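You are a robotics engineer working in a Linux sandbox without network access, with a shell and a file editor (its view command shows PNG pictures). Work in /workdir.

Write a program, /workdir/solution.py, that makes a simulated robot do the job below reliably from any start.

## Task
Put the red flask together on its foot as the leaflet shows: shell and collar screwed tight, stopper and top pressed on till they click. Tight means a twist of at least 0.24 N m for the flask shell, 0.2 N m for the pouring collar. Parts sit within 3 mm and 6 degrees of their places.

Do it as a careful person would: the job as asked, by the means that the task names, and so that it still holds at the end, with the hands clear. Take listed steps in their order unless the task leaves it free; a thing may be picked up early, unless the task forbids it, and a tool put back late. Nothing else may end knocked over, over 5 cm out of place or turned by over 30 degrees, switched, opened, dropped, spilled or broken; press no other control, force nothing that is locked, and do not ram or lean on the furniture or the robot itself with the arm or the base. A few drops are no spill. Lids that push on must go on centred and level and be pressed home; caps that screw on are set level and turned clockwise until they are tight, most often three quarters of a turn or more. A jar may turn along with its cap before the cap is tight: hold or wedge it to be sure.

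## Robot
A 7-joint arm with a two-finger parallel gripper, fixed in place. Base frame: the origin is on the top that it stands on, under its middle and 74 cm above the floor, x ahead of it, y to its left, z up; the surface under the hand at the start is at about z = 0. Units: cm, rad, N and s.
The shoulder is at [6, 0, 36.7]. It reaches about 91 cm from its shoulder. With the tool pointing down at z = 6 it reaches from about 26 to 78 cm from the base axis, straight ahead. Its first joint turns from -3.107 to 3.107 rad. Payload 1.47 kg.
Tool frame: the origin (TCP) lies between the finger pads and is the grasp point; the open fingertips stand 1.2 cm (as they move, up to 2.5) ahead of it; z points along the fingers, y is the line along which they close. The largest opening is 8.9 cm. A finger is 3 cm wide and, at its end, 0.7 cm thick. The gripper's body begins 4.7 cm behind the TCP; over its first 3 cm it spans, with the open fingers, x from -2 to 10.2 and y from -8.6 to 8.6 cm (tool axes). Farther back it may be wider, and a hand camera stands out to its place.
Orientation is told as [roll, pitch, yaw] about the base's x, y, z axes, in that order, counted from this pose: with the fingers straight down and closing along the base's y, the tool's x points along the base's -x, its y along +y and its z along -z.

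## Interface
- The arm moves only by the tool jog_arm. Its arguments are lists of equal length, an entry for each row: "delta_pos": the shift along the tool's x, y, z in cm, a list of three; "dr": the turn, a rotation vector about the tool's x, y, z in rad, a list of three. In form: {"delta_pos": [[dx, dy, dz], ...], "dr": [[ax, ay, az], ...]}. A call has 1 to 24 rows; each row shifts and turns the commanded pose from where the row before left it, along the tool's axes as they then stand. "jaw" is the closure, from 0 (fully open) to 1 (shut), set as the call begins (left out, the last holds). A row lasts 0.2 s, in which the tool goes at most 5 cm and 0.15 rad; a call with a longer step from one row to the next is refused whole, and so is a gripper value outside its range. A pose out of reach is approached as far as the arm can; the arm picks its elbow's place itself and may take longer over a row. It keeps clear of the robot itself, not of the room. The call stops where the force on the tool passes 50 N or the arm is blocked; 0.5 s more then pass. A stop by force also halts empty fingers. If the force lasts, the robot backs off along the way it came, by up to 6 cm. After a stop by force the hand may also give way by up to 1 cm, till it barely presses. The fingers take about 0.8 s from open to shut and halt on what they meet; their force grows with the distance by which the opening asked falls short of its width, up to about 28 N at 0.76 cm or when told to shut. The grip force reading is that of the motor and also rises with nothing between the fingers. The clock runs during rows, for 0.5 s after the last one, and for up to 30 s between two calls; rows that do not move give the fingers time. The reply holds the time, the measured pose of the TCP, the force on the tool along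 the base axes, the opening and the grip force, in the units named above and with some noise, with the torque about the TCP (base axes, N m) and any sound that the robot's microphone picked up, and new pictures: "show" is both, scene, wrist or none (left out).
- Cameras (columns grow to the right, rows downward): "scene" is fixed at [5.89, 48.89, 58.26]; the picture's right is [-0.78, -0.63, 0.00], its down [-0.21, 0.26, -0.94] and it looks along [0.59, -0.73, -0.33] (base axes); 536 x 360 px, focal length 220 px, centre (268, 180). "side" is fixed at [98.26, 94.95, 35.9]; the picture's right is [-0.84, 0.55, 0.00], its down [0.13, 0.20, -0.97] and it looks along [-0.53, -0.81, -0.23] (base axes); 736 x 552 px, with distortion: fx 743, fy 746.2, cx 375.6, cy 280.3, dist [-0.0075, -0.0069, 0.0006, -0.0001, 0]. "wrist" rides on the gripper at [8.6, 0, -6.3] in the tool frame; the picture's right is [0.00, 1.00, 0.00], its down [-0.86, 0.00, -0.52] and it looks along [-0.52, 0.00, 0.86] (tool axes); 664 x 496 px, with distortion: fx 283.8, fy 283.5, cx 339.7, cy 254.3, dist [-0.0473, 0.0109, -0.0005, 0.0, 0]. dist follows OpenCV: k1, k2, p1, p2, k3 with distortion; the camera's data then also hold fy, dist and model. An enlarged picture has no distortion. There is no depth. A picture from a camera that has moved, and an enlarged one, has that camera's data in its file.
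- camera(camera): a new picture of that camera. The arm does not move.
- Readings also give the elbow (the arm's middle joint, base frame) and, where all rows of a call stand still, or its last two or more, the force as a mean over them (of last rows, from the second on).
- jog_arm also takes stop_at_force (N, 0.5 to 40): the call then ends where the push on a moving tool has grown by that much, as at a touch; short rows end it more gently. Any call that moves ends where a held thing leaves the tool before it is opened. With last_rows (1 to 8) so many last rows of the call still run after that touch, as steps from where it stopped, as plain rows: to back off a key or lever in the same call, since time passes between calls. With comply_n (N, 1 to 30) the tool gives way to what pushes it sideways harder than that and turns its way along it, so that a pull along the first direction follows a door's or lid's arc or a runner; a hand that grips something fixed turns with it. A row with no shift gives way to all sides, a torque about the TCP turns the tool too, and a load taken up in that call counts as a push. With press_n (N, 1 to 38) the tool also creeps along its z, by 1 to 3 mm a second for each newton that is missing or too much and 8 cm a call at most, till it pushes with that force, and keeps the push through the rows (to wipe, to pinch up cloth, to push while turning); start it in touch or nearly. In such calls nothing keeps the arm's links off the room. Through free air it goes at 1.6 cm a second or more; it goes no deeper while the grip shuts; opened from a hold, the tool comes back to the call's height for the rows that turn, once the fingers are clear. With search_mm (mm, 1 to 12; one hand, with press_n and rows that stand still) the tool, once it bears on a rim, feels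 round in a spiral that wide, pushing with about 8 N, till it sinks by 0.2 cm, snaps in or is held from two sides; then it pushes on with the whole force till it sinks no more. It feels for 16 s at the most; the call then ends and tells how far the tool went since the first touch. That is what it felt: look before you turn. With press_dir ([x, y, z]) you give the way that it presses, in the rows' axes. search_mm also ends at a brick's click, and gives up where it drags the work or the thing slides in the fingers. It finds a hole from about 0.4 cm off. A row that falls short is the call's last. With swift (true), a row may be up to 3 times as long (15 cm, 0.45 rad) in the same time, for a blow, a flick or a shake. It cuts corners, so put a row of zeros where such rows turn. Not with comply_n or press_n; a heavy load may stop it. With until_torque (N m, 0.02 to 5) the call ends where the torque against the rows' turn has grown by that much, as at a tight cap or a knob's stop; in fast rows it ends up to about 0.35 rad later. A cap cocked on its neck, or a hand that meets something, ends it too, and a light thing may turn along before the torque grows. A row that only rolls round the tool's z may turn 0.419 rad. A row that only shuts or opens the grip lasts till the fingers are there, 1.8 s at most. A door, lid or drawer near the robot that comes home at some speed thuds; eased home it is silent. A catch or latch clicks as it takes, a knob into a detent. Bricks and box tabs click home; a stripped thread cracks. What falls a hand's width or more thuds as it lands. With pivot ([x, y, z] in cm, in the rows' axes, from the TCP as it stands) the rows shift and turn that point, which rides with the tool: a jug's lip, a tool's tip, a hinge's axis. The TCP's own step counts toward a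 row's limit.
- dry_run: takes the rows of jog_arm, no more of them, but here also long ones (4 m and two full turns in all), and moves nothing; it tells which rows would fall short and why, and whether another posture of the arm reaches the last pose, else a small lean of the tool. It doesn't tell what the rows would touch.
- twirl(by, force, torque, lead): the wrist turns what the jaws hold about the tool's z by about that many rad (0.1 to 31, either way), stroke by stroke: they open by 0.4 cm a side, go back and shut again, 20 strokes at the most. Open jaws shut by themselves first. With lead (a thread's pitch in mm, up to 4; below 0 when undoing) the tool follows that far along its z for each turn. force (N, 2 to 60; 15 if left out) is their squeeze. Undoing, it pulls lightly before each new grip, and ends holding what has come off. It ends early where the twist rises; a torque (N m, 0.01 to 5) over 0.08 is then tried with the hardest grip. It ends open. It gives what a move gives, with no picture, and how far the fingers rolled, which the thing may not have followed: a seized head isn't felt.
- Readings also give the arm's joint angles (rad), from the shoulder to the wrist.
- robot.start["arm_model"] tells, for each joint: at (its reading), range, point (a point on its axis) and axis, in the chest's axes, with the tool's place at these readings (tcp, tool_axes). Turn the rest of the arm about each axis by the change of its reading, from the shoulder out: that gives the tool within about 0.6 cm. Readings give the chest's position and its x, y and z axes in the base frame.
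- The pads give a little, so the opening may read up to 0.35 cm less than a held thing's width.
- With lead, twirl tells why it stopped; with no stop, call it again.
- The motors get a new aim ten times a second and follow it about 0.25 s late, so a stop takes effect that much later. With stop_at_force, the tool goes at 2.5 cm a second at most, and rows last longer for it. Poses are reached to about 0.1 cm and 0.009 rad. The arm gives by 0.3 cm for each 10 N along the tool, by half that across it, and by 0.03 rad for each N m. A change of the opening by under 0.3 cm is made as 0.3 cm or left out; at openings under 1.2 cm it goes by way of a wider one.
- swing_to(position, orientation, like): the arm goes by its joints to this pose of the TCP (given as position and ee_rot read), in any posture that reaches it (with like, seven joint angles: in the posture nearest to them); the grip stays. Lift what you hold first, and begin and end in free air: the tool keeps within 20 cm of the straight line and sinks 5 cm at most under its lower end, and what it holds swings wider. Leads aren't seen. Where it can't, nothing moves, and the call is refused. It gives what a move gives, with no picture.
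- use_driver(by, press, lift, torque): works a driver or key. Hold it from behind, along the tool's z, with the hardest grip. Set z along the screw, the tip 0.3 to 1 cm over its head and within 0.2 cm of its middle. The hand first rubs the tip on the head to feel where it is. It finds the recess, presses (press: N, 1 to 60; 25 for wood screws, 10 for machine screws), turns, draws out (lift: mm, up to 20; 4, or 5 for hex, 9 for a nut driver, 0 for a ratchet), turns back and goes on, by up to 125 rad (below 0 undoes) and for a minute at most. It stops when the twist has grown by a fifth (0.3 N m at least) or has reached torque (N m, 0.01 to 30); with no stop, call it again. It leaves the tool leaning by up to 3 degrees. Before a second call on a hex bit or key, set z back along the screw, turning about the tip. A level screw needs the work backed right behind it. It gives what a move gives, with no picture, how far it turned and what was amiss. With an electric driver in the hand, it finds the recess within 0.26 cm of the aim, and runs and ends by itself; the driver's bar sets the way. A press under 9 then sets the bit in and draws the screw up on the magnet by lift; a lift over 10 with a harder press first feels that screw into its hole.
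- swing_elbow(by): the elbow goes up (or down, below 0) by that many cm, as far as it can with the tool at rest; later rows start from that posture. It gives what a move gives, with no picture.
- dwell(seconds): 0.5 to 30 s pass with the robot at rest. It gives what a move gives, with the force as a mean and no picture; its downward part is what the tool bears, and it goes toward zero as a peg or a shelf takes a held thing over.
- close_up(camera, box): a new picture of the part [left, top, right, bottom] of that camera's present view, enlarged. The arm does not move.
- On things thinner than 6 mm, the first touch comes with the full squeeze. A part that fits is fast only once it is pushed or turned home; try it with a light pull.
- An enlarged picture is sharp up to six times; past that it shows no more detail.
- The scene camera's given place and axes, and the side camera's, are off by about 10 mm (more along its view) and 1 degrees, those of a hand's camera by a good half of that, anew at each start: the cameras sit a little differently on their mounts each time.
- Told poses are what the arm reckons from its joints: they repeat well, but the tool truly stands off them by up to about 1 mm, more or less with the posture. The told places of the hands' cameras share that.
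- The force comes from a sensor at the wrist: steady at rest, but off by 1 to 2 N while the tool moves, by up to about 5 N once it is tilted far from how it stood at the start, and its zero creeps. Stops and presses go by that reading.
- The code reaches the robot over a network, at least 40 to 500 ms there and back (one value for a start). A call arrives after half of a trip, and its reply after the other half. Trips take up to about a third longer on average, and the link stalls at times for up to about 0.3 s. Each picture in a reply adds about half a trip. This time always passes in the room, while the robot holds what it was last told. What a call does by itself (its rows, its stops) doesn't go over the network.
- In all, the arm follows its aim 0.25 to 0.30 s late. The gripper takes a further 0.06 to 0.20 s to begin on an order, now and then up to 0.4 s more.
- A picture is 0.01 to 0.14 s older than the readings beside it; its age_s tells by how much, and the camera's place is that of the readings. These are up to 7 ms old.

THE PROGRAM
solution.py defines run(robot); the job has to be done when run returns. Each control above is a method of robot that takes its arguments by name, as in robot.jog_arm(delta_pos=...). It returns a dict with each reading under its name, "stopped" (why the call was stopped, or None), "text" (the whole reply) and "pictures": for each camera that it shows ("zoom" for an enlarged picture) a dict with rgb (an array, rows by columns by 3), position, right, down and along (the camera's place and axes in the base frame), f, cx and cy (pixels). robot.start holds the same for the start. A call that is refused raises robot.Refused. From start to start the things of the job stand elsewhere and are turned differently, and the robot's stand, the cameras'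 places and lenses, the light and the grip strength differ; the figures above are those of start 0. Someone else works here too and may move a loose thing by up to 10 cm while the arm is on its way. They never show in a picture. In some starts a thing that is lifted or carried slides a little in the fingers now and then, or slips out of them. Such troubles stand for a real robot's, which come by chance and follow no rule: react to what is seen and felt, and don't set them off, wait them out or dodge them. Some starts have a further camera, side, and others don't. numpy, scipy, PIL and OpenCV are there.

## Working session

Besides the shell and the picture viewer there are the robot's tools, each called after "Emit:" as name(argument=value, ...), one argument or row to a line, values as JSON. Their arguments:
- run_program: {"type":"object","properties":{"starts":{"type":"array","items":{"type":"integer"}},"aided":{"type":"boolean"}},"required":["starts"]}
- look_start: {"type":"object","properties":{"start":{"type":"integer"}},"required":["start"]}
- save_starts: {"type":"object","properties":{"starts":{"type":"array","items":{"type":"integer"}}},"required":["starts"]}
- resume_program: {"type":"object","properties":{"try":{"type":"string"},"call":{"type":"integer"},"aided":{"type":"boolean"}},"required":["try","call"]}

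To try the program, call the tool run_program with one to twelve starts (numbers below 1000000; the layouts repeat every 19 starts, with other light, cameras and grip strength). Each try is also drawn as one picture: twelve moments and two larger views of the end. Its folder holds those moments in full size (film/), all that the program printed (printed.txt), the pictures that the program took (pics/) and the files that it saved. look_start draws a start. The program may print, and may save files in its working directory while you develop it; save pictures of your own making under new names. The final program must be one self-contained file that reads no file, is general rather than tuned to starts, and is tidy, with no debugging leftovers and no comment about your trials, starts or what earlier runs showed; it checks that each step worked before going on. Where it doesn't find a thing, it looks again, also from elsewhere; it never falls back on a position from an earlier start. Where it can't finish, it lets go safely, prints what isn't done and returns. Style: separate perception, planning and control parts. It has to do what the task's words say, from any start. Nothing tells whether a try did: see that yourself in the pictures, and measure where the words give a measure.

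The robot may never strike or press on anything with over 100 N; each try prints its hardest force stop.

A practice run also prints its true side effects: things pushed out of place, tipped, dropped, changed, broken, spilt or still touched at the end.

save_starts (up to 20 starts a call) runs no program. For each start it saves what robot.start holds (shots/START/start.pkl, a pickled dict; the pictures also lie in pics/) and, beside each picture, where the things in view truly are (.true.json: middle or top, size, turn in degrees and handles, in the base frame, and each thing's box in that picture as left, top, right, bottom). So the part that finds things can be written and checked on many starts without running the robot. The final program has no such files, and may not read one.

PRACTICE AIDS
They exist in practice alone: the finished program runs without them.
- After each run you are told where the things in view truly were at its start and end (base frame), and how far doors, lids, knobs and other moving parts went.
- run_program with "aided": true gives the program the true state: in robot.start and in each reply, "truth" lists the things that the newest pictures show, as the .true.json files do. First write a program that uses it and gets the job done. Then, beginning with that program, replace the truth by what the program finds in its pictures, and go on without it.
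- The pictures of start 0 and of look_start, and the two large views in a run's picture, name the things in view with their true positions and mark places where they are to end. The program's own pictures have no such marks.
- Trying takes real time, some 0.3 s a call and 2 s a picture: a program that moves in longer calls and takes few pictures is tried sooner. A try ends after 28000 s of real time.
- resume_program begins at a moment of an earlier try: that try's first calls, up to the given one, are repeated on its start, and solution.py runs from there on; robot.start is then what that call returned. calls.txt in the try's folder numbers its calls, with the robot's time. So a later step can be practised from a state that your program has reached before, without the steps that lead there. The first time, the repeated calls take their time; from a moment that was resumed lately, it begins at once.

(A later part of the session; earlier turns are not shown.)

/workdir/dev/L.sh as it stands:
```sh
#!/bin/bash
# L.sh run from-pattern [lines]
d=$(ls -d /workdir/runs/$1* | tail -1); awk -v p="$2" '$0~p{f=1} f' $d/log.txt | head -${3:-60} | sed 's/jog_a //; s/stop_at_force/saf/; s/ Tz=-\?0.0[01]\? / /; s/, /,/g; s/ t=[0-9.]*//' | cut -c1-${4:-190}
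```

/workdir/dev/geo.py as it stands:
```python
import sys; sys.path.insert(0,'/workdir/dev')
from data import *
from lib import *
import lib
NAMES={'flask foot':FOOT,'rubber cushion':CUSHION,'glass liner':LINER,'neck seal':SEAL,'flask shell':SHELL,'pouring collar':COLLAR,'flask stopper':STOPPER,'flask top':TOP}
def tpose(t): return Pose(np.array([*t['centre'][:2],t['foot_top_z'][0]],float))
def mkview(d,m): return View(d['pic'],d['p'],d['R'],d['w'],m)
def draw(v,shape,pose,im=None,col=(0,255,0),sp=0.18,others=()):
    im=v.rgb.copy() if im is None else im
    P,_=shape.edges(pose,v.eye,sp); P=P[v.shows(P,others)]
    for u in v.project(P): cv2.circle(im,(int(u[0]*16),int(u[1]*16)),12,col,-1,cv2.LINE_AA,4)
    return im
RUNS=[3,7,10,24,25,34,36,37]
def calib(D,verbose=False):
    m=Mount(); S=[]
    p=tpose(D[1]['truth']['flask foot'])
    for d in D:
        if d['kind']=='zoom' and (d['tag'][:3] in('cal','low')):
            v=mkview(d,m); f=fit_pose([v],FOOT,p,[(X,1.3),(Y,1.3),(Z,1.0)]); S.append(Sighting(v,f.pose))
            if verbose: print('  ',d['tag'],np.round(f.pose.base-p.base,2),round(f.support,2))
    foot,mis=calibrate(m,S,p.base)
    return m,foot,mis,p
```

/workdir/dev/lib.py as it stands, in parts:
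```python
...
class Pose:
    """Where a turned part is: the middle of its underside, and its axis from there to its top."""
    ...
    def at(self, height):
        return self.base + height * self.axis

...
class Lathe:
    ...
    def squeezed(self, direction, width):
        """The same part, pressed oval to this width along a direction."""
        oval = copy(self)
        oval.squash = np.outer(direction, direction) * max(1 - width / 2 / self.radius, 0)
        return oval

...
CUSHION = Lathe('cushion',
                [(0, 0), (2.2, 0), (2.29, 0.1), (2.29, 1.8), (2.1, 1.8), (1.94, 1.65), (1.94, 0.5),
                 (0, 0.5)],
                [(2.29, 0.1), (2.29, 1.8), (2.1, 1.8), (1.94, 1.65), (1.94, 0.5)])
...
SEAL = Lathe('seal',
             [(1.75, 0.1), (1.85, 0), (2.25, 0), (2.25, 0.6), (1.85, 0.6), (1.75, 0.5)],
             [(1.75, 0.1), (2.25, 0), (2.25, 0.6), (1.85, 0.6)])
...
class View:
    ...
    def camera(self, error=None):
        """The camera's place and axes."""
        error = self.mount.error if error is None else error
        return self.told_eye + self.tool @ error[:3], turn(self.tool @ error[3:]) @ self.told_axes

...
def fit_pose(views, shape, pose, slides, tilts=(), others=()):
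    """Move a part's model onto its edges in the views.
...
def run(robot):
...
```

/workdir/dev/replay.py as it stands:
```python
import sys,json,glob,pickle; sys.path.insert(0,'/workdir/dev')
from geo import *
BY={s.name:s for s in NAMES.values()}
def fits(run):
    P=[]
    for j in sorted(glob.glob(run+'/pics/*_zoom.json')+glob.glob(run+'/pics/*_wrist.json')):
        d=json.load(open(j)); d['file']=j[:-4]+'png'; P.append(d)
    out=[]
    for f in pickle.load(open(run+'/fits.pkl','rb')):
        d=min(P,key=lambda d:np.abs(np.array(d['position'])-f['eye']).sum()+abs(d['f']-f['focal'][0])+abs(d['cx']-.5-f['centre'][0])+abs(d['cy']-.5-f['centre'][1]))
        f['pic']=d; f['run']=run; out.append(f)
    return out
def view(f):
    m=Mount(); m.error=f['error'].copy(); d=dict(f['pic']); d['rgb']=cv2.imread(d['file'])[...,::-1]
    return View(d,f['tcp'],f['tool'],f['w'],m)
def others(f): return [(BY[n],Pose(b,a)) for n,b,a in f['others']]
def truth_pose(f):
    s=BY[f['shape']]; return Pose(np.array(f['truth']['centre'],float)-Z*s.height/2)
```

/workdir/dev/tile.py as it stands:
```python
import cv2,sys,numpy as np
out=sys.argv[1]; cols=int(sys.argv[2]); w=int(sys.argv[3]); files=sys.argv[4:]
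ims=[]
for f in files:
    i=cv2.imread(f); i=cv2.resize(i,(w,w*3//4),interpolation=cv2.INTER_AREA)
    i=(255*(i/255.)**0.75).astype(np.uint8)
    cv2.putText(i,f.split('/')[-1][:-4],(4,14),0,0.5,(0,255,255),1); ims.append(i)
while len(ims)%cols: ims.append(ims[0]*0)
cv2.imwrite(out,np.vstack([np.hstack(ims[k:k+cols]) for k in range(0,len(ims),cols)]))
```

Emit:
run_program(
  starts=[38,39,40,41,42,43,44,45,46,47,48,49],
  aided=true,
)

```text
start 38: the program ran to its end; ended at 137 s after 100 calls; force stops 0; side effects: none; picture: runs/025_start38/film.png
truly, at the start (base frame, cm): rubber cushion middle [54.0, 32.3, 3.3], turned -135.0 degrees; glass liner middle [44.4, 5.8, 9.3], turned -135.0 degrees; neck seal middle [60.7, 38.3, 3.7], turned -135.0 degrees; flask shell middle [36.6, -2.0, 9.8], turned -135.0 degrees; pouring collar middle [35.6, 14.6, 3.7], turned -135.0 degrees; flask stopper middle [29.2, 8.3, 4.2], turned -135.0 degrees; flask top middle [63.9, 28.1, 4.8], turned -135.0 degrees; flask foot middle [49.0, 18.9, 3.5], turned -135.0 degrees; flask board middle [49.0, 18.9, 1.8], turned -135.0 degrees
truly, at the end (base frame, cm): rubber cushion middle [49.0, 18.9, 3.8], turned -135.0 degrees; glass liner middle [48.9, 18.9, 10.2], turned -67.0 degrees; neck seal middle [48.9, 18.8, 16.8], turned -137.0 degrees; flask shell middle [36.6, -2.0, 9.8], turned -135.0 degrees; pouring collar middle [35.6, 14.6, 3.7], turned -135.0 degrees; flask stopper middle [29.2, 8.3, 4.2], turned -135.0 degrees; flask top middle [63.9, 28.1, 4.8], turned -135.0 degrees; flask foot middle [49.1, 18.9, 3.5], turned -135.0 degrees; flask board middle [49.0, 18.9, 1.8], turned -135.0 degrees; flask leaflet middle [82.5, 15.0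, 13.3], turned -136.0 degrees
Not done: seal, shell, collar, stopper, top (the seal is not seen on the flask).

start 39: the program ran to its end; ended at 524 s after 292 calls; force stops 0; side effects: none; picture: runs/025_start39/film.png
truly, at the start (base frame, cm): rubber cushion middle [54.0, 32.3, 3.3], turned -135.0 degrees; glass liner middle [44.4, 5.8, 9.3], turned -135.0 degrees; neck seal middle [60.7, 38.3, 3.7], turned -135.0 degrees; flask shell middle [36.6, -2.0, 9.8], turned -135.0 degrees; pouring collar middle [35.6, 14.6, 3.7], turned -135.0 degrees; flask stopper middle [29.2, 8.3, 4.2], turned -135.0 degrees; flask top middle [63.9, 28.1, 4.8], turned -135.0 degrees; flask foot middle [49.0, 18.9, 3.5], turned -135.0 degrees; flask board middle [49.0, 18.9, 1.8], turned -135.0 degrees
truly, at the end (base frame, cm): rubber cushion middle [49.1, 18.9, 3.8], turned -138.0 degrees; glass liner middle [49.0, 18.8, 10.2], turned -70.0 degrees; neck seal middle [49.1, 18.8, 15.9], turned -137.0 degrees; flask shell middle [49.0, 18.9, 10.8], turned -136.0 degrees; pouring collar middle [49.0, 18.9, 17.9], turned -179.0 degrees; flask stopper middle [49.0, 18.9, 19.1], turned -134.0 degrees; flask top middle [49.0, 18.9, 19.5], turned -135.0 degrees; flask foot middle [49.0, 18.9, 3.5], turned -136.0 degrees; flask board middle [49.0, 18.9, 1.8], turned -135.0 degrees; flask leaflet middle [86.4, 20.1, 13.3], turned -136.0 degrees
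collar: it is not seen in the fingers; trying again
The flask is assembled.

start 40: the program ran to its end; ended at 620 s after 293 calls; force stops 0; side effects: none; picture: runs/025_start40/film.png
truly, at the start (base frame, cm): rubber cushion middle [54.0, 32.3, 3.3], turned -135.0 degrees; glass liner middle [44.4, 5.8, 9.3], turned -135.0 degrees; neck seal middle [60.7, 38.3, 3.7], turned -135.0 degrees; flask shell middle [36.6, -2.0, 9.8], turned -135.0 degrees; pouring collar middle [35.6, 14.6, 3.7], turned -135.0 degrees; flask stopper middle [29.2, 8.3, 4.2], turned -135.0 degrees; flask top middle [63.9, 28.1, 4.8], turned -135.0 degrees
truly, at the end (base frame, cm): rubber cushion middle [49.0, 18.8, 3.8], turned -136.0 degrees; glass liner middle [49.1, 18.9, 10.2], turned -68.0 degrees; neck seal middle [49.0, 18.8, 15.9], turned -136.0 degrees; flask shell middle [49.0, 18.9, 10.8], turned -137.0 degrees; pouring collar middle [49.0, 18.9, 17.9], turned -166.0 degrees; flask stopper middle [49.0, 18.9, 19.1], turned -135.0 degrees; flask top middle [49.0, 18.9, 19.5], turned -135.0 degrees; flask foot middle [49.0, 18.9, 3.5], turned -137.0 degrees; flask board middle [49.0, 18.9, 1.8], turned -135.0 degrees
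collar: it is no longer where it was; trying again
The flask is assembled.

start 41: the program ran to its end; ended at 565 s after 293 calls; force stops 0; side effects: none; picture: runs/025_start41/film.png
truly, at the start (base frame, cm): rubber cushion middle [61.0, 25.2, 3.3], turned -135.0 degrees; glass liner middle [51.5, -1.3, 9.3], turned -135.0 degrees; neck seal middle [67.7, 31.3, 3.7], turned -135.0 degrees; flask shell middle [43.7, -9.1, 9.8], turned -135.0 degrees; pouring collar middle [42.6, 7.6, 3.7], turned -135.0 degrees; flask stopper middle [36.3, 1.2, 4.2], turned -135.0 degrees; flask top middle [70.9, 21.0, 4.8], turned -135.0 degrees; flask foot middle [56.1, 11.8, 3.5], turned -135.0 degrees; flask board middle [56.1, 11.8, 1.8], turned -135.0 degrees
truly, at the end (base frame, cm): rubber cushion middle [56.1, 11.8, 3.8], turned -135.0 degrees; glass liner middle [56.1, 11.7, 10.2], turned -69.0 degrees; neck seal middle [56.1, 11.7, 15.9], turned -138.0 degrees; flask shell middle [56.1, 11.8, 10.8], turned -135.0 degrees; pouring collar middle [56.1, 11.8, 17.9], turned -132.0 degrees; flask stopper middle [56.1, 11.8, 19.1], turned -134.0 degrees; flask top middle [56.1, 11.8, 19.5], turned -135.0 degrees; flask foot middle [56.1, 11.8, 3.5], turned -136.0 degrees; flask board middle [56.1, 11.8, 1.8], turned -135.0 degrees; flask leaflet middle [90.9, 10.8, 13.3], turned -135.0 degrees
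liner: it is no longer where it was; trying again
The flask is assembled.

start 42: the program ran to its end; ended at 566 s after 266 calls; force stops 0; side effects: none; picture: runs/025_start42/film.png
truly, at the start (base frame, cm): rubber cushion middle [57.5, 21.7, 3.3], turned -135.0 degrees; glass liner middle [47.9, -4.8, 9.3], turned -135.0 degrees; neck seal middle [64.2, 27.7, 3.7], turned -135.0 degrees; flask shell middle [40.2, -12.6, 9.8], turned -135.0 degrees; pouring collar middle [39.1, 4.0, 3.7], turned -135.0 degrees; flask stopper middle [32.7, -2.3, 4.2], turned -135.0 degrees; flask top middle [67.4, 17.5, 4.8], turned -135.0 degrees; flask foot middle [52.5, 8.3, 3.5], turned -135.0 degrees; flask board middle [52.5, 8.3, 1.8], turned -135.0 degrees
truly, at the end (base frame, cm): rubber cushion middle [52.6, 8.3, 3.8], turned -135.0 degrees; glass liner middle [52.6, 8.3, 10.2], turned -68.0 degrees; neck seal middle [52.6, 8.3, 15.9], turned -136.0 degrees; flask shell middle [52.6, 8.3, 10.8], turned -136.0 degrees; pouring collar middle [52.6, 8.3, 17.9], turned -135.0 degrees; flask stopper middle [52.6, 8.3, 19.1], turned -134.0 degrees; flask top middle [52.6, 8.3, 19.5], turned -135.0 degrees; flask foot middle [52.6, 8.3, 3.5], turned -136.0 degrees; flask board middle [52.5, 8.3, 1.8], turned -135.0 degrees
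The flask is assembled.

start 43: the program ran to its end; ended at 143 s after 117 calls; force stops 0; side effects: none; picture: runs/025_start43/film.png
truly, at the start (base frame, cm): rubber cushion middle [54.0, 25.2, 3.3], turned -135.0 degrees; glass liner middle [44.4, -1.3, 9.3], turned -135.0 degrees; neck seal middle [60.7, 31.2, 3.7], turned -135.0 degrees; flask shell middle [36.6, -9.1, 9.8], turned -135.0 degrees; pouring collar middle [35.6, 7.6, 3.7], turned -135.0 degrees; flask stopper middle [29.2, 1.2, 4.2], turned -135.0 degrees; flask top middle [63.9, 21.0, 4.8], turned -135.0 degrees; flask foot middle [49.0, 11.8, 3.5], turned -135.0 degrees; flask board middle [49.0, 11.8, 1.8], turned -135.0 degrees; flask leaflet middle [84.9, 11.0, 13.3], turned -133.0 degrees
truly, at the end (base frame, cm): rubber cushion middle [49.0, 11.7, 3.8], turned -154.0 degrees; glass liner middle [49.0, 11.7, 10.2], turned -64.0 degrees; neck seal middle [49.0, 11.7, 16.6], turned -135.0 degrees; flask shell middle [36.6, -9.1, 9.8], turned -135.0 degrees; pouring collar middle [35.6, 7.6, 3.7], turned -135.0 degrees; flask stopper middle [29.2, 1.2, 4.2], turned -135.0 degrees; flask top middle [63.9, 21.0, 4.8], turned -135.0 degrees; flask foot middle [49.1, 11.8, 3.5], turned -135.0 degrees; flask board middle [49.0, 11.8, 1.8], turned -135.0 degrees; flask leaflet middle [84.9, 11.0, 13.3], turned -133.0 degrees
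cushion: it is no longer where it was; trying again
Not done: seal, shell, collar, stopper, top (the seal is not seen on the flask).

start 44: the program ran to its end; ended at 591 s after 278 calls; force stops 0; side effects: none; picture: runs/025_start44/film.png
truly, at the start (base frame, cm): rubber cushion middle [50.4, 21.7, 3.3], turned -135.0 degrees; glass liner middle [40.9, -4.8, 9.3], turned -135.0 degrees; neck seal middle [57.1, 27.7, 3.7], turned -135.0 degrees; flask shell middle [33.1, -12.6, 9.8], turned -135.0 degrees; pouring collar middle [32.0, 4.0, 3.7], turned -135.0 degrees; flask stopper middle [25.7, -2.3, 4.2], turned -135.0 degrees; flask top middle [60.3, 17.5, 4.8], turned -135.0 degrees; flask foot middle [45.5, 8.3, 3.5], turned -135.0 degrees; flask board middle [45.5, 8.3, 1.8], turned -135.0 degrees
truly, at the end (base frame, cm): rubber cushion middle [45.5, 8.3, 3.8], turned -138.0 degrees; glass liner middle [45.5, 8.2, 10.2], turned -68.0 degrees; neck seal middle [45.5, 8.1, 15.9], turned -136.0 degrees; flask shell middle [45.5, 8.3, 10.8], turned -136.0 degrees; pouring collar middle [45.5, 8.3, 17.9], turned -132.0 degrees; flask stopper middle [45.5, 8.3, 19.1], turned -134.0 degrees; flask top middle [45.5, 8.3, 19.5], turned -135.0 degrees; flask foot middle [45.5, 8.3, 3.5], turned -136.0 degrees; flask board middle [45.5, 8.3, 1.8], turned -135.0 degrees
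collar: it is no longer where it was; trying again
The flask is assembled.

start 45: the program ran to its end; ended at 476 s after 269 calls; force stops 0; side effects: none; picture: runs/025_start45/film.png
truly, at the start (base frame, cm): rubber cushion middle [61.0, 25.2, 3.3], turned -135.0 degrees; glass liner middle [51.5, -1.3, 9.3], turned -135.0 degrees; neck seal middle [67.7, 31.2, 3.7], turned -135.0 degrees; flask shell middle [43.7, -9.1, 9.8], turned -135.0 degrees; pouring collar middle [42.6, 7.6, 3.7], turned -135.0 degrees; flask stopper middle [36.3, 1.2, 4.2], turned -135.0 degrees; flask top middle [70.9, 21.0, 4.8], turned -135.0 degrees
truly, at the end (base frame, cm): rubber cushion middle [56.1, 11.8, 3.8], turned -136.0 degrees; glass liner middle [56.1, 11.8, 10.2], turned -70.0 degrees; neck seal middle [56.2, 11.7, 15.9], turned -137.0 degrees; flask shell middle [56.1, 11.8, 10.8], turned -137.0 degrees; pouring collar middle [56.1, 11.8, 17.9], turned -134.0 degrees; flask stopper middle [56.1, 11.8, 19.1], turned -134.0 degrees; flask top middle [56.1, 11.8, 19.5], turned -135.0 degrees; flask foot middle [56.1, 11.8, 3.5], turned -137.0 degrees; flask board middle [56.1, 11.8, 1.8], turned -135.0 degrees; flask leaflet middle [93.5, 11.2, 13.3], turned -134.0 degrees
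The flask is assembled.

start 46: the program ran to its end; ended at 35 s after 33 calls; force stops 0; side effects: none; picture: runs/025_start46/film.png
truly, at the start (base frame, cm): rubber cushion middle [54.0, 32.3, 3.3], turned -135.0 degrees; glass liner middle [44.4, 5.8, 9.3], turned -135.0 degrees; neck seal middle [60.7, 38.3, 3.7], turned -135.0 degrees; flask shell middle [36.6, -2.0, 9.8], turned -135.0 degrees; pouring collar middle [35.6, 14.6, 3.7], turned -135.0 degrees; flask stopper middle [29.2, 8.3, 4.2], turned -135.0 degrees; flask top middle [63.9, 28.1, 4.8], turned -135.0 degrees
truly, at the end (base frame, cm): rubber cushion middle [54.0, 32.3, 3.3], turned -135.0 degrees; glass liner middle [44.4, 5.8, 9.3], turned -135.0 degrees; neck seal middle [60.7, 38.3, 3.7], turned -135.0 degrees; flask shell middle [36.6, -2.0, 9.8], turned -135.0 degrees; pouring collar middle [35.6, 14.6, 3.7], turned -135.0 degrees; flask stopper middle [29.2, 8.3, 4.2], turned -135.0 degrees; flask top middle [63.9, 28.1, 4.8], turned -135.0 degrees; flask foot middle [49.0, 18.9, 3.5], turned -135.0 degrees; flask board middle [49.0, 18.9, 1.8], turned -135.0 degrees; flask leaflet middle [80.0, 12.4, 13.3], turned -136.0 degrees
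Not done: cushion, liner, seal, shell, collar, stopper, top (the liner was not found).

start 47: the program ran to its end; ended at 564 s after 286 calls; force stops 0; side effects: none; picture: runs/025_start47/film.png
truly, at the start (base frame, cm): rubber cushion middle [54.0, 18.2, 3.3], turned -135.0 degrees; glass liner middle [44.4, -8.4, 9.3], turned -135.0 degrees; neck seal middle [60.7, 24.2, 3.7], turned -135.0 degrees; flask shell middle [36.6, -16.1, 9.8], turned -135.0 degrees; pouring collar middle [35.6, 0.5, 3.7], turned -135.0 degrees; flask stopper middle [29.2, -5.9, 4.2], turned -135.0 degrees; flask top middle [63.9, 13.9, 4.8], turned -135.0 degrees; flask foot middle [49.0, 4.7, 3.5], turned -135.0 degrees; flask board middle [49.0, 4.7, 1.8], turned -135.0 degrees; flask leaflet middle [87.7, 5.1, 13.3], turned -134.0 degrees
truly, at the end (base frame, cm): rubber cushion middle [49.1, 4.8, 3.8], turned -138.0 degrees; glass liner middle [49.1, 4.7, 10.2], turned -72.0 degrees; neck seal middle [49.1, 4.7, 15.9], turned -139.0 degrees; flask shell middle [49.0, 4.7, 10.8], turned -136.0 degrees; pouring collar middle [49.0, 4.7, 17.9], turned -134.0 degrees; flask stopper middle [49.0, 4.7, 19.1], turned -136.0 degrees; flask top middle [49.0, 4.7, 19.5], turned -142.0 degrees; flask foot middle [49.0, 4.7, 3.5], turned -136.0 degrees; flask board middle [49.0, 4.7, 1.8], turned -135.0 degrees
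cushion: the fingers did not close on it; trying again
The flask is assembled.

start 48: the program ran to its end; ended at 180 s after 132 calls; force stops 0; side effects: none; picture: runs/025_start48/film.png
truly, at the start (base frame, cm): rubber cushion middle [57.5, 28.8, 3.3], turned -135.0 degrees; glass liner middle [47.9, 2.3, 9.3], turned -135.0 degrees; neck seal middle [64.2, 34.8, 3.7], turned -135.0 degrees; flask shell middle [40.2, -5.5, 9.8], turned -135.0 degrees; pouring collar middle [39.1, 11.1, 3.7], turned -135.0 degrees; flask stopper middle [32.7, 4.7, 4.2], turned -135.0 degrees; flask top middle [67.4, 24.5, 4.8], turned -135.0 degrees; flask foot middle [52.5, 15.3, 3.5], turned -135.0 degrees; flask board middle [52.5, 15.3, 1.8], turned -135.0 degrees
truly, at the end (base frame, cm): rubber cushion middle [52.6, 15.3, 3.8], turned -135.0 degrees; glass liner middle [47.9, 2.3, 9.3], turned -135.0 degrees; neck seal middle [64.2, 34.8, 3.7], turned -135.0 degrees; flask shell middle [40.2, -5.5, 9.8], turned -135.0 degrees; pouring collar middle [39.1, 11.1, 3.7], turned -135.0 degrees; flask stopper middle [32.7, 4.7, 4.2], turned -135.0 degrees; flask top middle [67.4, 24.5, 4.8], turned -135.0 degrees; flask foot middle [52.6, 15.3, 3.5], turned -135.0 degrees; flask board middle [52.5, 15.3, 1.8], turned -135.0 degrees
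liner: it is no longer where it was; trying again
liner: it is no longer where it was; trying again
liner: it is no longer where it was; trying again
liner: it is no longer where it was; trying again
liner: it is no longer where it was; trying again
Not done: liner, seal, shell, collar, stopper, top (the liner could not be fitted).

start 49: the program ran to its end; ended at 110 s after 85 calls; force stops 0; side effects: none; picture: runs/025_start49/film.png
truly, at the start (base frame, cm): rubber cushion middle [54.0, 25.2, 3.3], turned -135.0 degrees; glass liner middle [44.4, -1.3, 9.3], turned -135.0 degrees; neck seal middle [60.7, 31.2, 3.7], turned -135.0 degrees; flask shell middle [36.6, -9.1, 9.8], turned -135.0 degrees; pouring collar middle [35.6, 7.6, 3.7], turned -135.0 degrees; flask stopper middle [29.2, 1.2, 4.2], turned -135.0 degrees; flask top middle [63.9, 21.0, 4.8], turned -135.0 degrees; flask foot middle [49.0, 11.8, 3.5], turned -135.0 degrees; flask board middle [49.0, 11.8, 1.8], turned -135.0 degrees
truly, at the end (base frame, cm): rubber cushion middle [49.0, 11.8, 3.8], turned -135.0 degrees; glass liner middle [49.0, 11.8, 10.2], turned -67.0 degrees; neck seal middle [60.7, 31.2, 3.7], turned -135.0 degrees; flask shell middle [36.6, -9.1, 9.8], turned -135.0 degrees; pouring collar middle [35.6, 7.6, 3.7], turned -135.0 degrees; flask stopper middle [29.2, 1.2, 4.2], turned -135.0 degrees; flask top middle [63.9, 21.0, 4.8], turned -135.0 degrees; flask foot middle [49.1, 11.8, 3.5], turned -135.0 degrees; flask board middle [49.0, 11.8, 1.8], turned -135.0 degrees; flask leaflet middle [78.7, 4.2, 13.3], turned -133.0 degrees
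liner: it is not seen in the fingers; trying again
Not done: liner, seal, shell, collar, stopper, top (the liner was not found).
```

```bash
cd /workdir; for s in 38 43 46 48 49 39 47; do echo "--- $s"; grep -E "FIT.* 0\.[0-4][0-9] base|!!|MOUNT" runs/025_start$s/log.txt | grep -v "FIT.*foot" | sed 's/, /,/g' | cut -c1-150 | head -7; done; grep -h "FIT.*liner" runs/025_start*/log.txt | awk '{print $3}' | sort | uniq -c | tr '\n' ' '
```

```text
--- 38
   MOUNT [ 0.389  0.526 -0.364 -0.006 -0.008 -0.001] foot [49.01259711 18.92907546  2.44      ] back [ 0.70710678 -0.70710678 -0.        ]
   FIT@100 seal 0.44 base [48.81,19.02,16.37] axis [-0.002,-0.111,0.994] moved [0.17,0.0,0.44] err [-0.09,0.19,-0.13] tilt 14
!! set_on Stuck('the seal is not seen on the flask')
!! install Stuck('the seal is not seen on the flask')
--- 43
   MOUNT [ 0.835 -0.425 -0.423 -0.005 -0.002  0.001] foot [48.9543567  11.85435931  2.4       ] back [ 0.70710678 -0.70710678 -0.        ]
   FIT@37 cushion 0.10 base [54.71,25.58,2.37] axis [0.0,0.0,1.0] moved [-0.39,0.81,-0.03] err [-0.49,-5.52,-0.03] tilt 0
!! pick Mishap('it is no longer where it was')
   FIT@117 seal 0.39 base [48.81,12.01,16.35] axis [0.11,-0.11,0.988] moved [0.26,0.04,0.31] err [-0.16,0.27,0.04] tilt 17
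!! set_on Stuck('the seal is not seen on the flask')
!! install Stuck('the seal is not seen on the flask')
--- 46
   FIT@24 liner 0.49 base [44.16,5.95,2.35] axis [0.0,0.0,1.0] moved [-0.15,0.03,0.05] err [-0.24,0.15,-0.1] tilt 0
   FIT@25 liner 0.19 base [54.38,33.73,2.42] axis [0.0,0.0,1.0] moved [-0.32,0.46,-0.02] err [9.98,27.93,-0.03] tilt 0
   FIT@26 liner 0.11 base [35.96,16.45,2.38] axis [0.0,0.0,1.0] moved [-0.46,2.22,0.02] err [-8.44,10.65,-0.07] tilt 0
   FIT@27 liner 0.24 base [62.67,27.82,2.38] axis [0.0,0.0,1.0] moved [-0.04,-0.55,0.02] err [18.27,22.02,-0.07] tilt 0
   FIT@28 liner 0.10 base [60.36,38.53,2.41] axis [0.0,0.0,1.0] moved [-0.83,2.43,-0.01] err [15.96,32.73,-0.04] tilt 0
   FIT@29 liner 0.21 base [49.55,30.09,2.42] axis [0.0,0.0,1.0] moved [0.38,-0.31,-0.02] err [5.15,24.29,-0.03] tilt 0
   FIT@30 liner 0.17 base [64.85,6.08,2.41] axis [0.0,0.0,1.0] moved [0.61,1.16,-0.01] err [20.45,0.28,-0.04] tilt 0
--- 48
   MOUNT [-0.044  0.275 -0.907  0.02  -0.003 -0.001] foot [52.50589696 15.43159321  2.38      ] back [ 0.69465837 -0.7193398  -0.        ]
   FIT@64 liner 0.47 base [48.05,2.34,2.33] axis [0.0,0.0,1.0] moved [-0.02,0.06,-0.01] err [0.15,0.04,-0.12] tilt 0
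!! pick Mishap('it is no longer where it was')
   FIT@80 liner 0.46 base [48.03,2.33,2.33] axis [0.0,0.0,1.0] moved [-0.03,0.06,-0.01] err [0.13,0.03,-0.12] tilt 0
!! pick Mishap('it is no longer where it was')
   FIT@96 liner 0.46 base [48.05,2.37,2.34] axis [0.0,0.0,1.0] moved [-0.0,0.04,-0.0] err [0.15,0.07,-0.11] tilt 0
!! pick Mishap('it is no longer where it was')
--- 49
   MOUNT [ 0.616  0.083 -0.471  0.003  0.002 -0.   ] foot [49.07861601 11.7405751   2.44      ] back [ 0.70710678 -0.70710678 -0.        ]
   FIT@71 liner 0.48 base [49.42,11.47,5.98] axis [-0.027,0.015,1.0] moved [-0.42,0.07,0.02] err [0.23,-0.22,0.03] tilt 0
!! set_on Mishap('it is not seen in the fingers')
   FIT@81 liner 0.19 base [64.34,-2.79,2.43] axis [0.0,0.0,1.0] moved [0.43,0.94,0.01] err [15.34,-14.59,-0.92] tilt 0
   FIT@82 liner 0.21 base [53.9,27.27,2.43] axis [0.0,0.0,1.0] moved [-0.2,-0.03,0.01] err [4.9,15.47,-0.92] tilt 0
   FIT@83 liner 0.18 base [67.1,4.79,2.45] axis [0.0,0.0,1.0] moved [-0.12,0.33,-0.01] err [18.1,-7.01,-0.9] tilt 0
   FIT@84 liner 0.17 base [68.82,0.77,2.44] axis [0.0,0.0,1.0] moved [-1.22,-2.0,0.0] err [19.82,-11.03,-0.91] tilt 0
--- 39
   MOUNT [-0.719 -0.404 -0.109 -0.    -0.002  0.001] foot [48.89668958 18.76698634  2.45      ] back [ 0.70710678 -0.70710678 -0.        ]
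   FIT@172 collar 0.42 base [35.73,14.36,4.13] axis [-0.027,0.007,1.0] moved [-0.24,-0.15,0.17] err [0.1,-0.03,-0.07] tilt 0
!! pick Mishap('it is not seen in the fingers')
--- 47
   MOUNT [-0.086 -0.116  0.905  0.005  0.006  0.   ] foot [48.85545096  4.70664191  2.39      ] back [ 0.70710678 -0.70710678 -0.        ]
!! pick Mishap('the fingers did not close on it')
      1 0.10       1 0.11       1 0.15       1 0.16       3 0.17       1 0.18       2 0.19       2 0.21       1 0.24       1 0.26       2 0.46       2 0.47       2 0.48       2 0.49       2 0.51       1 0.52       2 0.54       1 0.56       5 0.57       5 0.58      11 0.59      11 0.60      14 0.61      18 0.62       8 0.63       2 0.64 
```

```bash
cd /workdir; R=runs/025_start; python3 dev/tile.py /tmp/a.png 3 560 ${R}38/fit_100*.jpg ${R}43/fit_117*.jpg ${R}46/fit_024*.jpg ${R}48/fit_064*.jpg ${R}49/fit_071*.jpg ${R}39/fit_172*.jpg; dev/L.sh 025_start38 "pick seal" 30 170; dev/L.sh 025_start49 "pick liner" 18 170;
```

```text
== pick seal (call 79)
80 jaw=0.27 n=1 p=[48.96,18.89,20.93] e=[-0.002,0.002,-0.784] F=[0.6,0.2,0.1] w=6.48 g=0.0 j7=-1.874
81 n=11 p=[60.65,38.37,8.63] e=[-0.003,0.002,-0.783] F=[0.4,0.3,0.5] w=6.48 g=0.0 j7=-1.574
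   FIT@82 seal 0.70 base [60.63,38.38,3.42] axis [0.0,0.0,1.0] moved [0.02,0.07,0.04] err [-0.07,0.08,0.02] tilt 0
83 n=1 p=[60.58,38.34,8.46] e=[-0.005,0.002,-0.783] F=[-0.1,0.3,-0.1] w=6.48 g=0.0 j7=-1.576
84 n=1 p=[60.64,38.38,8.59] e=[0.004,0.0,-0.784] F=[0.2,0.1,-0.1] w=6.48 g=0.1 j7=-1.571
85 saf=4 n=7 p=[60.58,38.45,5.18] e=[0.002,0.0,-0.784] F=[0.3,-0.2,-0.3] w=6.48 g=0.1 j7=-1.566
   FIT@86 seal 0.74 base [60.67,38.41,3.45] axis [0.0,0.0,1.0] moved [-0.01,0.05,-0.04] err [-0.03,0.11,0.05] tilt 0
87 n=1 p=[60.74,38.4,5.21] e=[0.004,0.0,-0.784] F=[0.3,0.4,0.1] w=6.48 g=0.0 j7=-1.569
88 dwell seconds=0.5 p=[60.73,38.4,5.21] e=[0.004,0.0,-0.784] F=[0.1,0.4,-0.2] w=6.48 g=0.1 j7=-1.569
89 jaw=0.5 n=1 p=[60.73,38.4,5.21] e=[0.004,0.0,-0.784] F=[0.0,0.3,0.4] w=4.39 g=0.9 j7=-1.569
90 dwell seconds=0.5 p=[60.73,38.4,5.21] e=[0.004,0.0,-0.784] F=[0.2,0.2,0.3] w=4.39 g=0.8 j7=-1.569
91 n=7 p=[60.74,38.36,7.02] e=[0.004,0.0,-0.784] F=[0.3,0.1,-0.2] w=4.39 g=0.6 j7=-1.571
   FIT@92 seal 0.68 base [60.7,38.45,5.28] axis [0.006,-0.004,1.0] moved [0.04,0.07,-0.01] err [-0.1,0.15,0.08] tilt 0
== set_on seal (call 92)
93 n=22 p=[48.96,18.87,20.13] e=[0.004,-0.01,-0.784] F=[0.0,0.2,-0.1] w=4.39 g=0.5 j7=-1.84
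   FIT@94 seal 0.68 base [48.95,19.01,18.41] axis [0.001,0.002,1.0] moved [0.03,0.05,-0.02] err [-0.05,0.11,0.11] tilt 1
95 n=1 p=[48.96,18.89,19.21] e=[0.004,-0.01,-0.784] F=[0.4,0.3,-0.3] w=4.39 g=0.7 j7=-1.827
96 n=1 p=[49.0,18.79,19.24] e=[0.004,-0.01,-0.784] F=[0.4,0.5,-0.3] w=4.39 g=0.6 j7=-1.831
97 saf=2 n=4 p=[48.94,18.76,18.54] e=[0.004,-0.01,-0.784] F=[0.3,0.6,0.7] w=4.49 g=1.6 j7=-1.822
98 jaw=0.39 n=1 p=[48.94,18.76,18.53] e=[0.004,-0.01,-0.784] F=[0.0,0.4,0.4] w=5.35 g=0.1 j7=-1.822
99 n=2 p=[48.96,18.81,21.2] e=[0.0,0.0,-0.783] F=[-0.1,0.6,-0.4] w=5.35 g=0.0 j7=-1.864
   FIT@100 seal 0.44 base [48.81,19.02,16.37] axis [-0.002,-0.111,0.994] moved [0.17,0.0,0.44] err [-0.09,0.19,-0.13] tilt 14
!! set_on Stuck('the seal is not seen on the flask')
!! install Stuck('the seal is not seen on the flask')
cpu 14.785990658000001
== pick liner (call 60)
61 jaw=0.15 n=1 p=[49.03,11.74,8.52] e=[0.003,-0.002,-0.787] F=[-0.2,0.1,0.1] w=7.6 g=0.1 j7=-1.988
62 n=14 p=[44.48,-1.28,20.71] e=[0.0,0.002,-1.967] F=[-0.2,0.1,0.0] w=7.6 g=0.0 j7=-1.218
   FIT@63 liner 0.57 base [44.43,-1.32,2.44] axis [0.0,0.0,1.0] moved [-0.05,-0.04,0.01] err [0.03,-0.02,-0.01] tilt 0
64 n=1 p=[44.37,-1.37,20.66] e=[0.0,0.002,-1.965] F=[-0.1,0.0,-0.1] w=7.6 g=0.1 j7=-1.222
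65 saf=4 n=17 p=[44.4,-1.34,12.48] e=[0.0,0.002,-1.965] F=[0.1,0.3,0.2] w=7.6 g=0.1 j7=-1.197
   FIT@66 liner 0.57 base [44.42,-1.34,2.44] axis [0.0,0.0,1.0] moved [-0.02,0.0,0.01] err [0.02,-0.04,-0.01] tilt 0
67 jaw=0.44 n=1 p=[44.4,-1.35,12.5] e=[0.0,0.002,-1.965] F=[0.0,0.2,0.2] w=5.36 g=16.8 j7=-1.199
68 n=7 p=[44.42,-1.35,14.28] e=[0.0,0.002,-1.965] F=[0.1,0.2,-1.0] w=5.36 g=16.2 j7=-1.206
   FIT@69 liner 0.61 base [44.45,-1.33,4.22] axis [-0.009,0.002,1.0] moved [0.01,0.01,-0.0] err [-0.01,-0.01,0.07] tilt 0
== set_on liner (call 69)
70 n=13 p=[49.11,11.75,16.06] e=[-0.007,-0.001,-0.785] F=[-0.1,0.3,-1.1] w=5.36 g=16.5 j7=-2.007
   FIT@71 liner 0.48 base [49.42,11.47,5.98] axis [-0.027,0.015,1.0] moved [-0.42,0.07,0.02] err [0.23,-0.22,0.03] tilt 0
!! set_on Mishap('it is not seen in the fingers')
72 jaw=0.26 n=1 p=[49.13,11.71,16.13] e=[-0.007,-0.004,-0.787] F=[-0.2,0.1,-0.1] w=6.55 g=0.1 j7=-2.005
73 n=2 p=[49.13,11.69,23.08] e=[-0.009,-0.002,-0.787] F=[-0.1,0.3,-0.2] w=6.55 g=0.1 j7=-2.063
== pick liner (call 73)
74 jaw=0.0 n=1 p=[49.13,11.74,23.07] e=[-0.009,-0.002,-0.787] F=[0.0,0.3,-0.2] w=8.87 g=0.1 j7=-2.063
```

View /tmp/a.png

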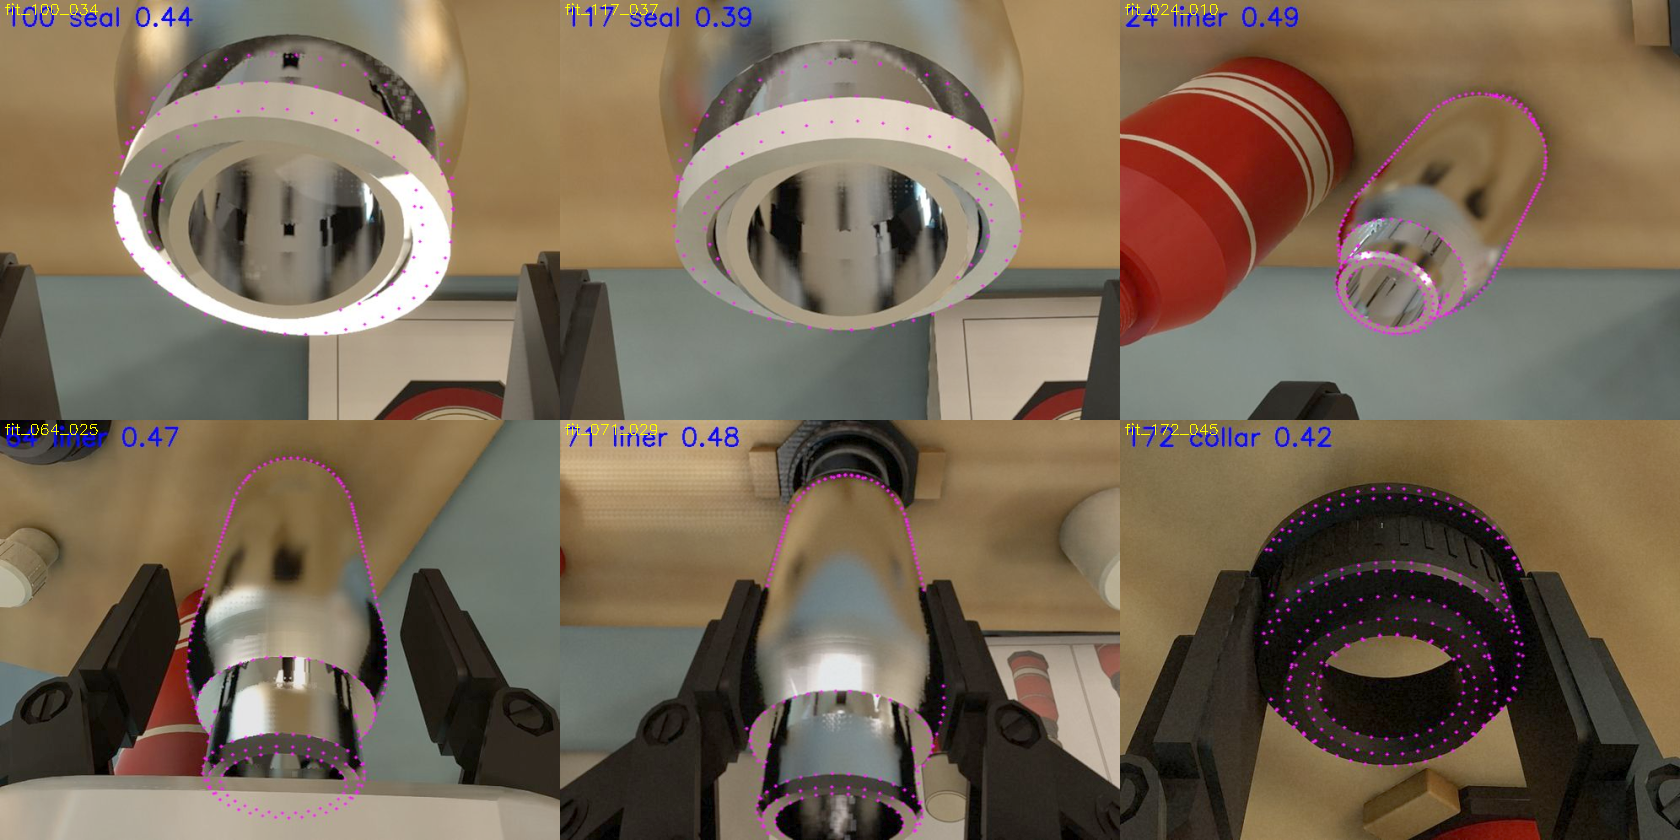

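```bash
cd /workdir; cat > dev/ev.py <<'E'
# ev.py runglob : refit every recorded fit, compare to truth
import sys; sys.path.insert(0,'/workdir/dev')
from replay import *
import time,collections
from multiprocessing import Pool
def one(run):
    F=[f for f in fits(run) if f['truth'] and f['shape']!='foot']
    E=np.array([Pose(*f['pose']).at(BY[f['shape']].height/2)-f['truth']['centre'] for f in F]); out=[]
    cal=[f['error'] for f in F][-1]
    good=np.array([(f['error']==cal).all() and f['support']>.55 for f in F]); off=np.median(E[good],0) if good.any() else np.zeros(3)
    for f in F:
        s=BY[f['shape']]; v=view(f); g=Pose(*f['guess'])
        held=len(f['tilts'])==2 and abs(f['tilts'][0][0][0])<.999 and abs(f['tilts'][0][0][1])<.999 or (len(f['tilts'])==2 and f['tilts'][1][1]==.02)
        m=s.squeezed(v.tool[:,1],f['w']) if held and s in(CUSHION,SEAL) else s
        t=time.process_time(); r=lib.fit_pose([v],m,g,f['slides'],f['tilts'],others(f)); t=time.process_time()-t
        e=r.pose.at(s.height/2)-f['truth']['centre']-off
        there=np.linalg.norm((g.at(s.height/2)-f['truth']['centre'])[:2])<max(x[1] for x in f['slides'])+.3
        kind='far' if f['slides'][0][1]>2 else 'held' if held else 'flask' if f['tilts'] else 'pick'
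        out.append((run[-2:],f['n'],s.name,kind,there,r.support,e,np.degrees(r.pose.tilt)-f['truth']['tilt'],t,f['support']))
    return out
if __name__=='__main__':
    R=sum(Pool(2).map(one,sorted(sum([glob.glob('/workdir/runs/'+a) for a in sys.argv[1:]],[]))),[])
    G=collections.defaultdict(list)
    for r in R:
        if r[4]: G[r[2],r[3]].append(r)
    for n in BY:
        line=''
        for k in('far','pick','held','flask'):
            g=G.get((n,k))
            if g: S=np.array([r[5] for r in g]); e=np.array([np.linalg.norm(r[6]) for r in g]); line+=f' | {k} {S.min():.2f}/{np.median(S):.2f} e{np.median(e):.2f}/{e.max():.2f}'
        if line: print(f'{n:8s}',line)
    print('absent',np.round(sorted([r[5] for r in R if not r[4]])[::-1][:12],2),'time',round(np.mean([r[8] for r in R]),3),round(max(r[8] for r in R),2))
    for r in R:
        if r[4] and r[3]!='far' and (np.linalg.norm(r[6])>.24 or abs(r[7])>1.6): print(*r[:4],round(r[5],2),np.round(r[6],2),round(r[7],1))
E
export OMP_NUM_THREADS=1; time python3 dev/ev.py '025*'; cat > /tmp/t.py <<'E'
import sys; sys.path.insert(0,'/workdir/dev')
from replay import *
f=[f for f in fits('runs/025_start48') if f['n']==64][0]; v=view(f); eye,ax=v.camera()
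for u in ((332,419),(60,418),(600,440)):
    d=v.tool.T@ax@np.array([*((np.array(u)-v.centre)/v.focal),1]); e=v.tool.T@(eye-v.tcp)
    print(e,[np.round(e+d*(z-e[2])/d[2],2) for z in(-4.7,-5.5,-6)])
E
python3 /tmp/t.py
```

```text
cushion   | far 0.67/0.73 e0.13/0.29 | pick 0.63/0.69 e0.05/0.11 | held 0.65/0.72 e0.06/0.13 | flask 0.70/0.73 e0.06/0.10
liner     | far 0.49/0.61 e0.13/0.30 | pick 0.46/0.59 e0.10/0.19 | held 0.48/0.61 e0.06/0.26 | flask 0.57/0.62 e0.06/0.09
seal      | far 0.51/0.69 e0.12/0.44 | pick 0.70/0.74 e0.06/0.10 | held 0.68/0.73 e0.08/0.15 | flask 0.39/0.77 e0.06/0.25
shell     | far 0.54/0.63 e0.28/0.53 | pick 0.65/0.70 e0.10/0.12 | held 0.66/0.71 e0.09/0.12 | flask 0.70/0.72 e0.10/0.14
collar    | far 0.63/0.68 e0.11/0.31 | pick 0.67/0.71 e0.05/0.09 | held 0.42/0.69 e0.06/0.25 | flask 0.66/0.70 e0.05/0.07
stopper   | far 0.52/0.66 e0.16/0.51 | pick 0.64/0.68 e0.05/0.11 | held 0.62/0.64 e0.05/0.10 | flask 0.65/0.67 e0.05/0.07
top       | far 0.68/0.73 e0.13/0.27 | pick 0.66/0.74 e0.05/0.10 | held 0.65/0.72 e0.05/0.08 | flask 0.68/0.73 e0.07/0.14
absent [0.26 0.24 0.21 0.21 0.19 0.19 0.18 0.17 0.17 0.17 0.16 0.15] time 0.081 0.33
38 100 seal flask 0.44 [-0.11  0.14 -0.18] -7.6
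39 172 collar held 0.42 [ 0.2   0.08 -0.13] 1.6
43 117 seal flask 0.39 [-0.1   0.21  0.02] -8.0
49 71 liner held 0.48 [ 0.2  -0.16  0.01] 1.8
[ 8.60571002  0.31486707 -7.16946812] [array([ 2.93,  0.11, -4.7 ]), array([ 4.77,  0.17, -5.5 ]), array([ 5.92,  0.22, -6.  ])]
[ 8.60571002  0.31486707 -7.16946812] [array([ 2.8, -3.2, -4.7]), array([ 4.68, -2.06, -5.5 ]), array([ 5.86, -1.35, -6.  ])]
[ 8.60571002  0.31486707 -7.16946812] [array([ 2.55,  3.37, -4.7 ]), array([ 4.51,  2.38, -5.5 ]), array([ 5.74,  1.76, -6.  ])]
real	0m24.196s
user	0m41.116s
sys	0m2.584s
```

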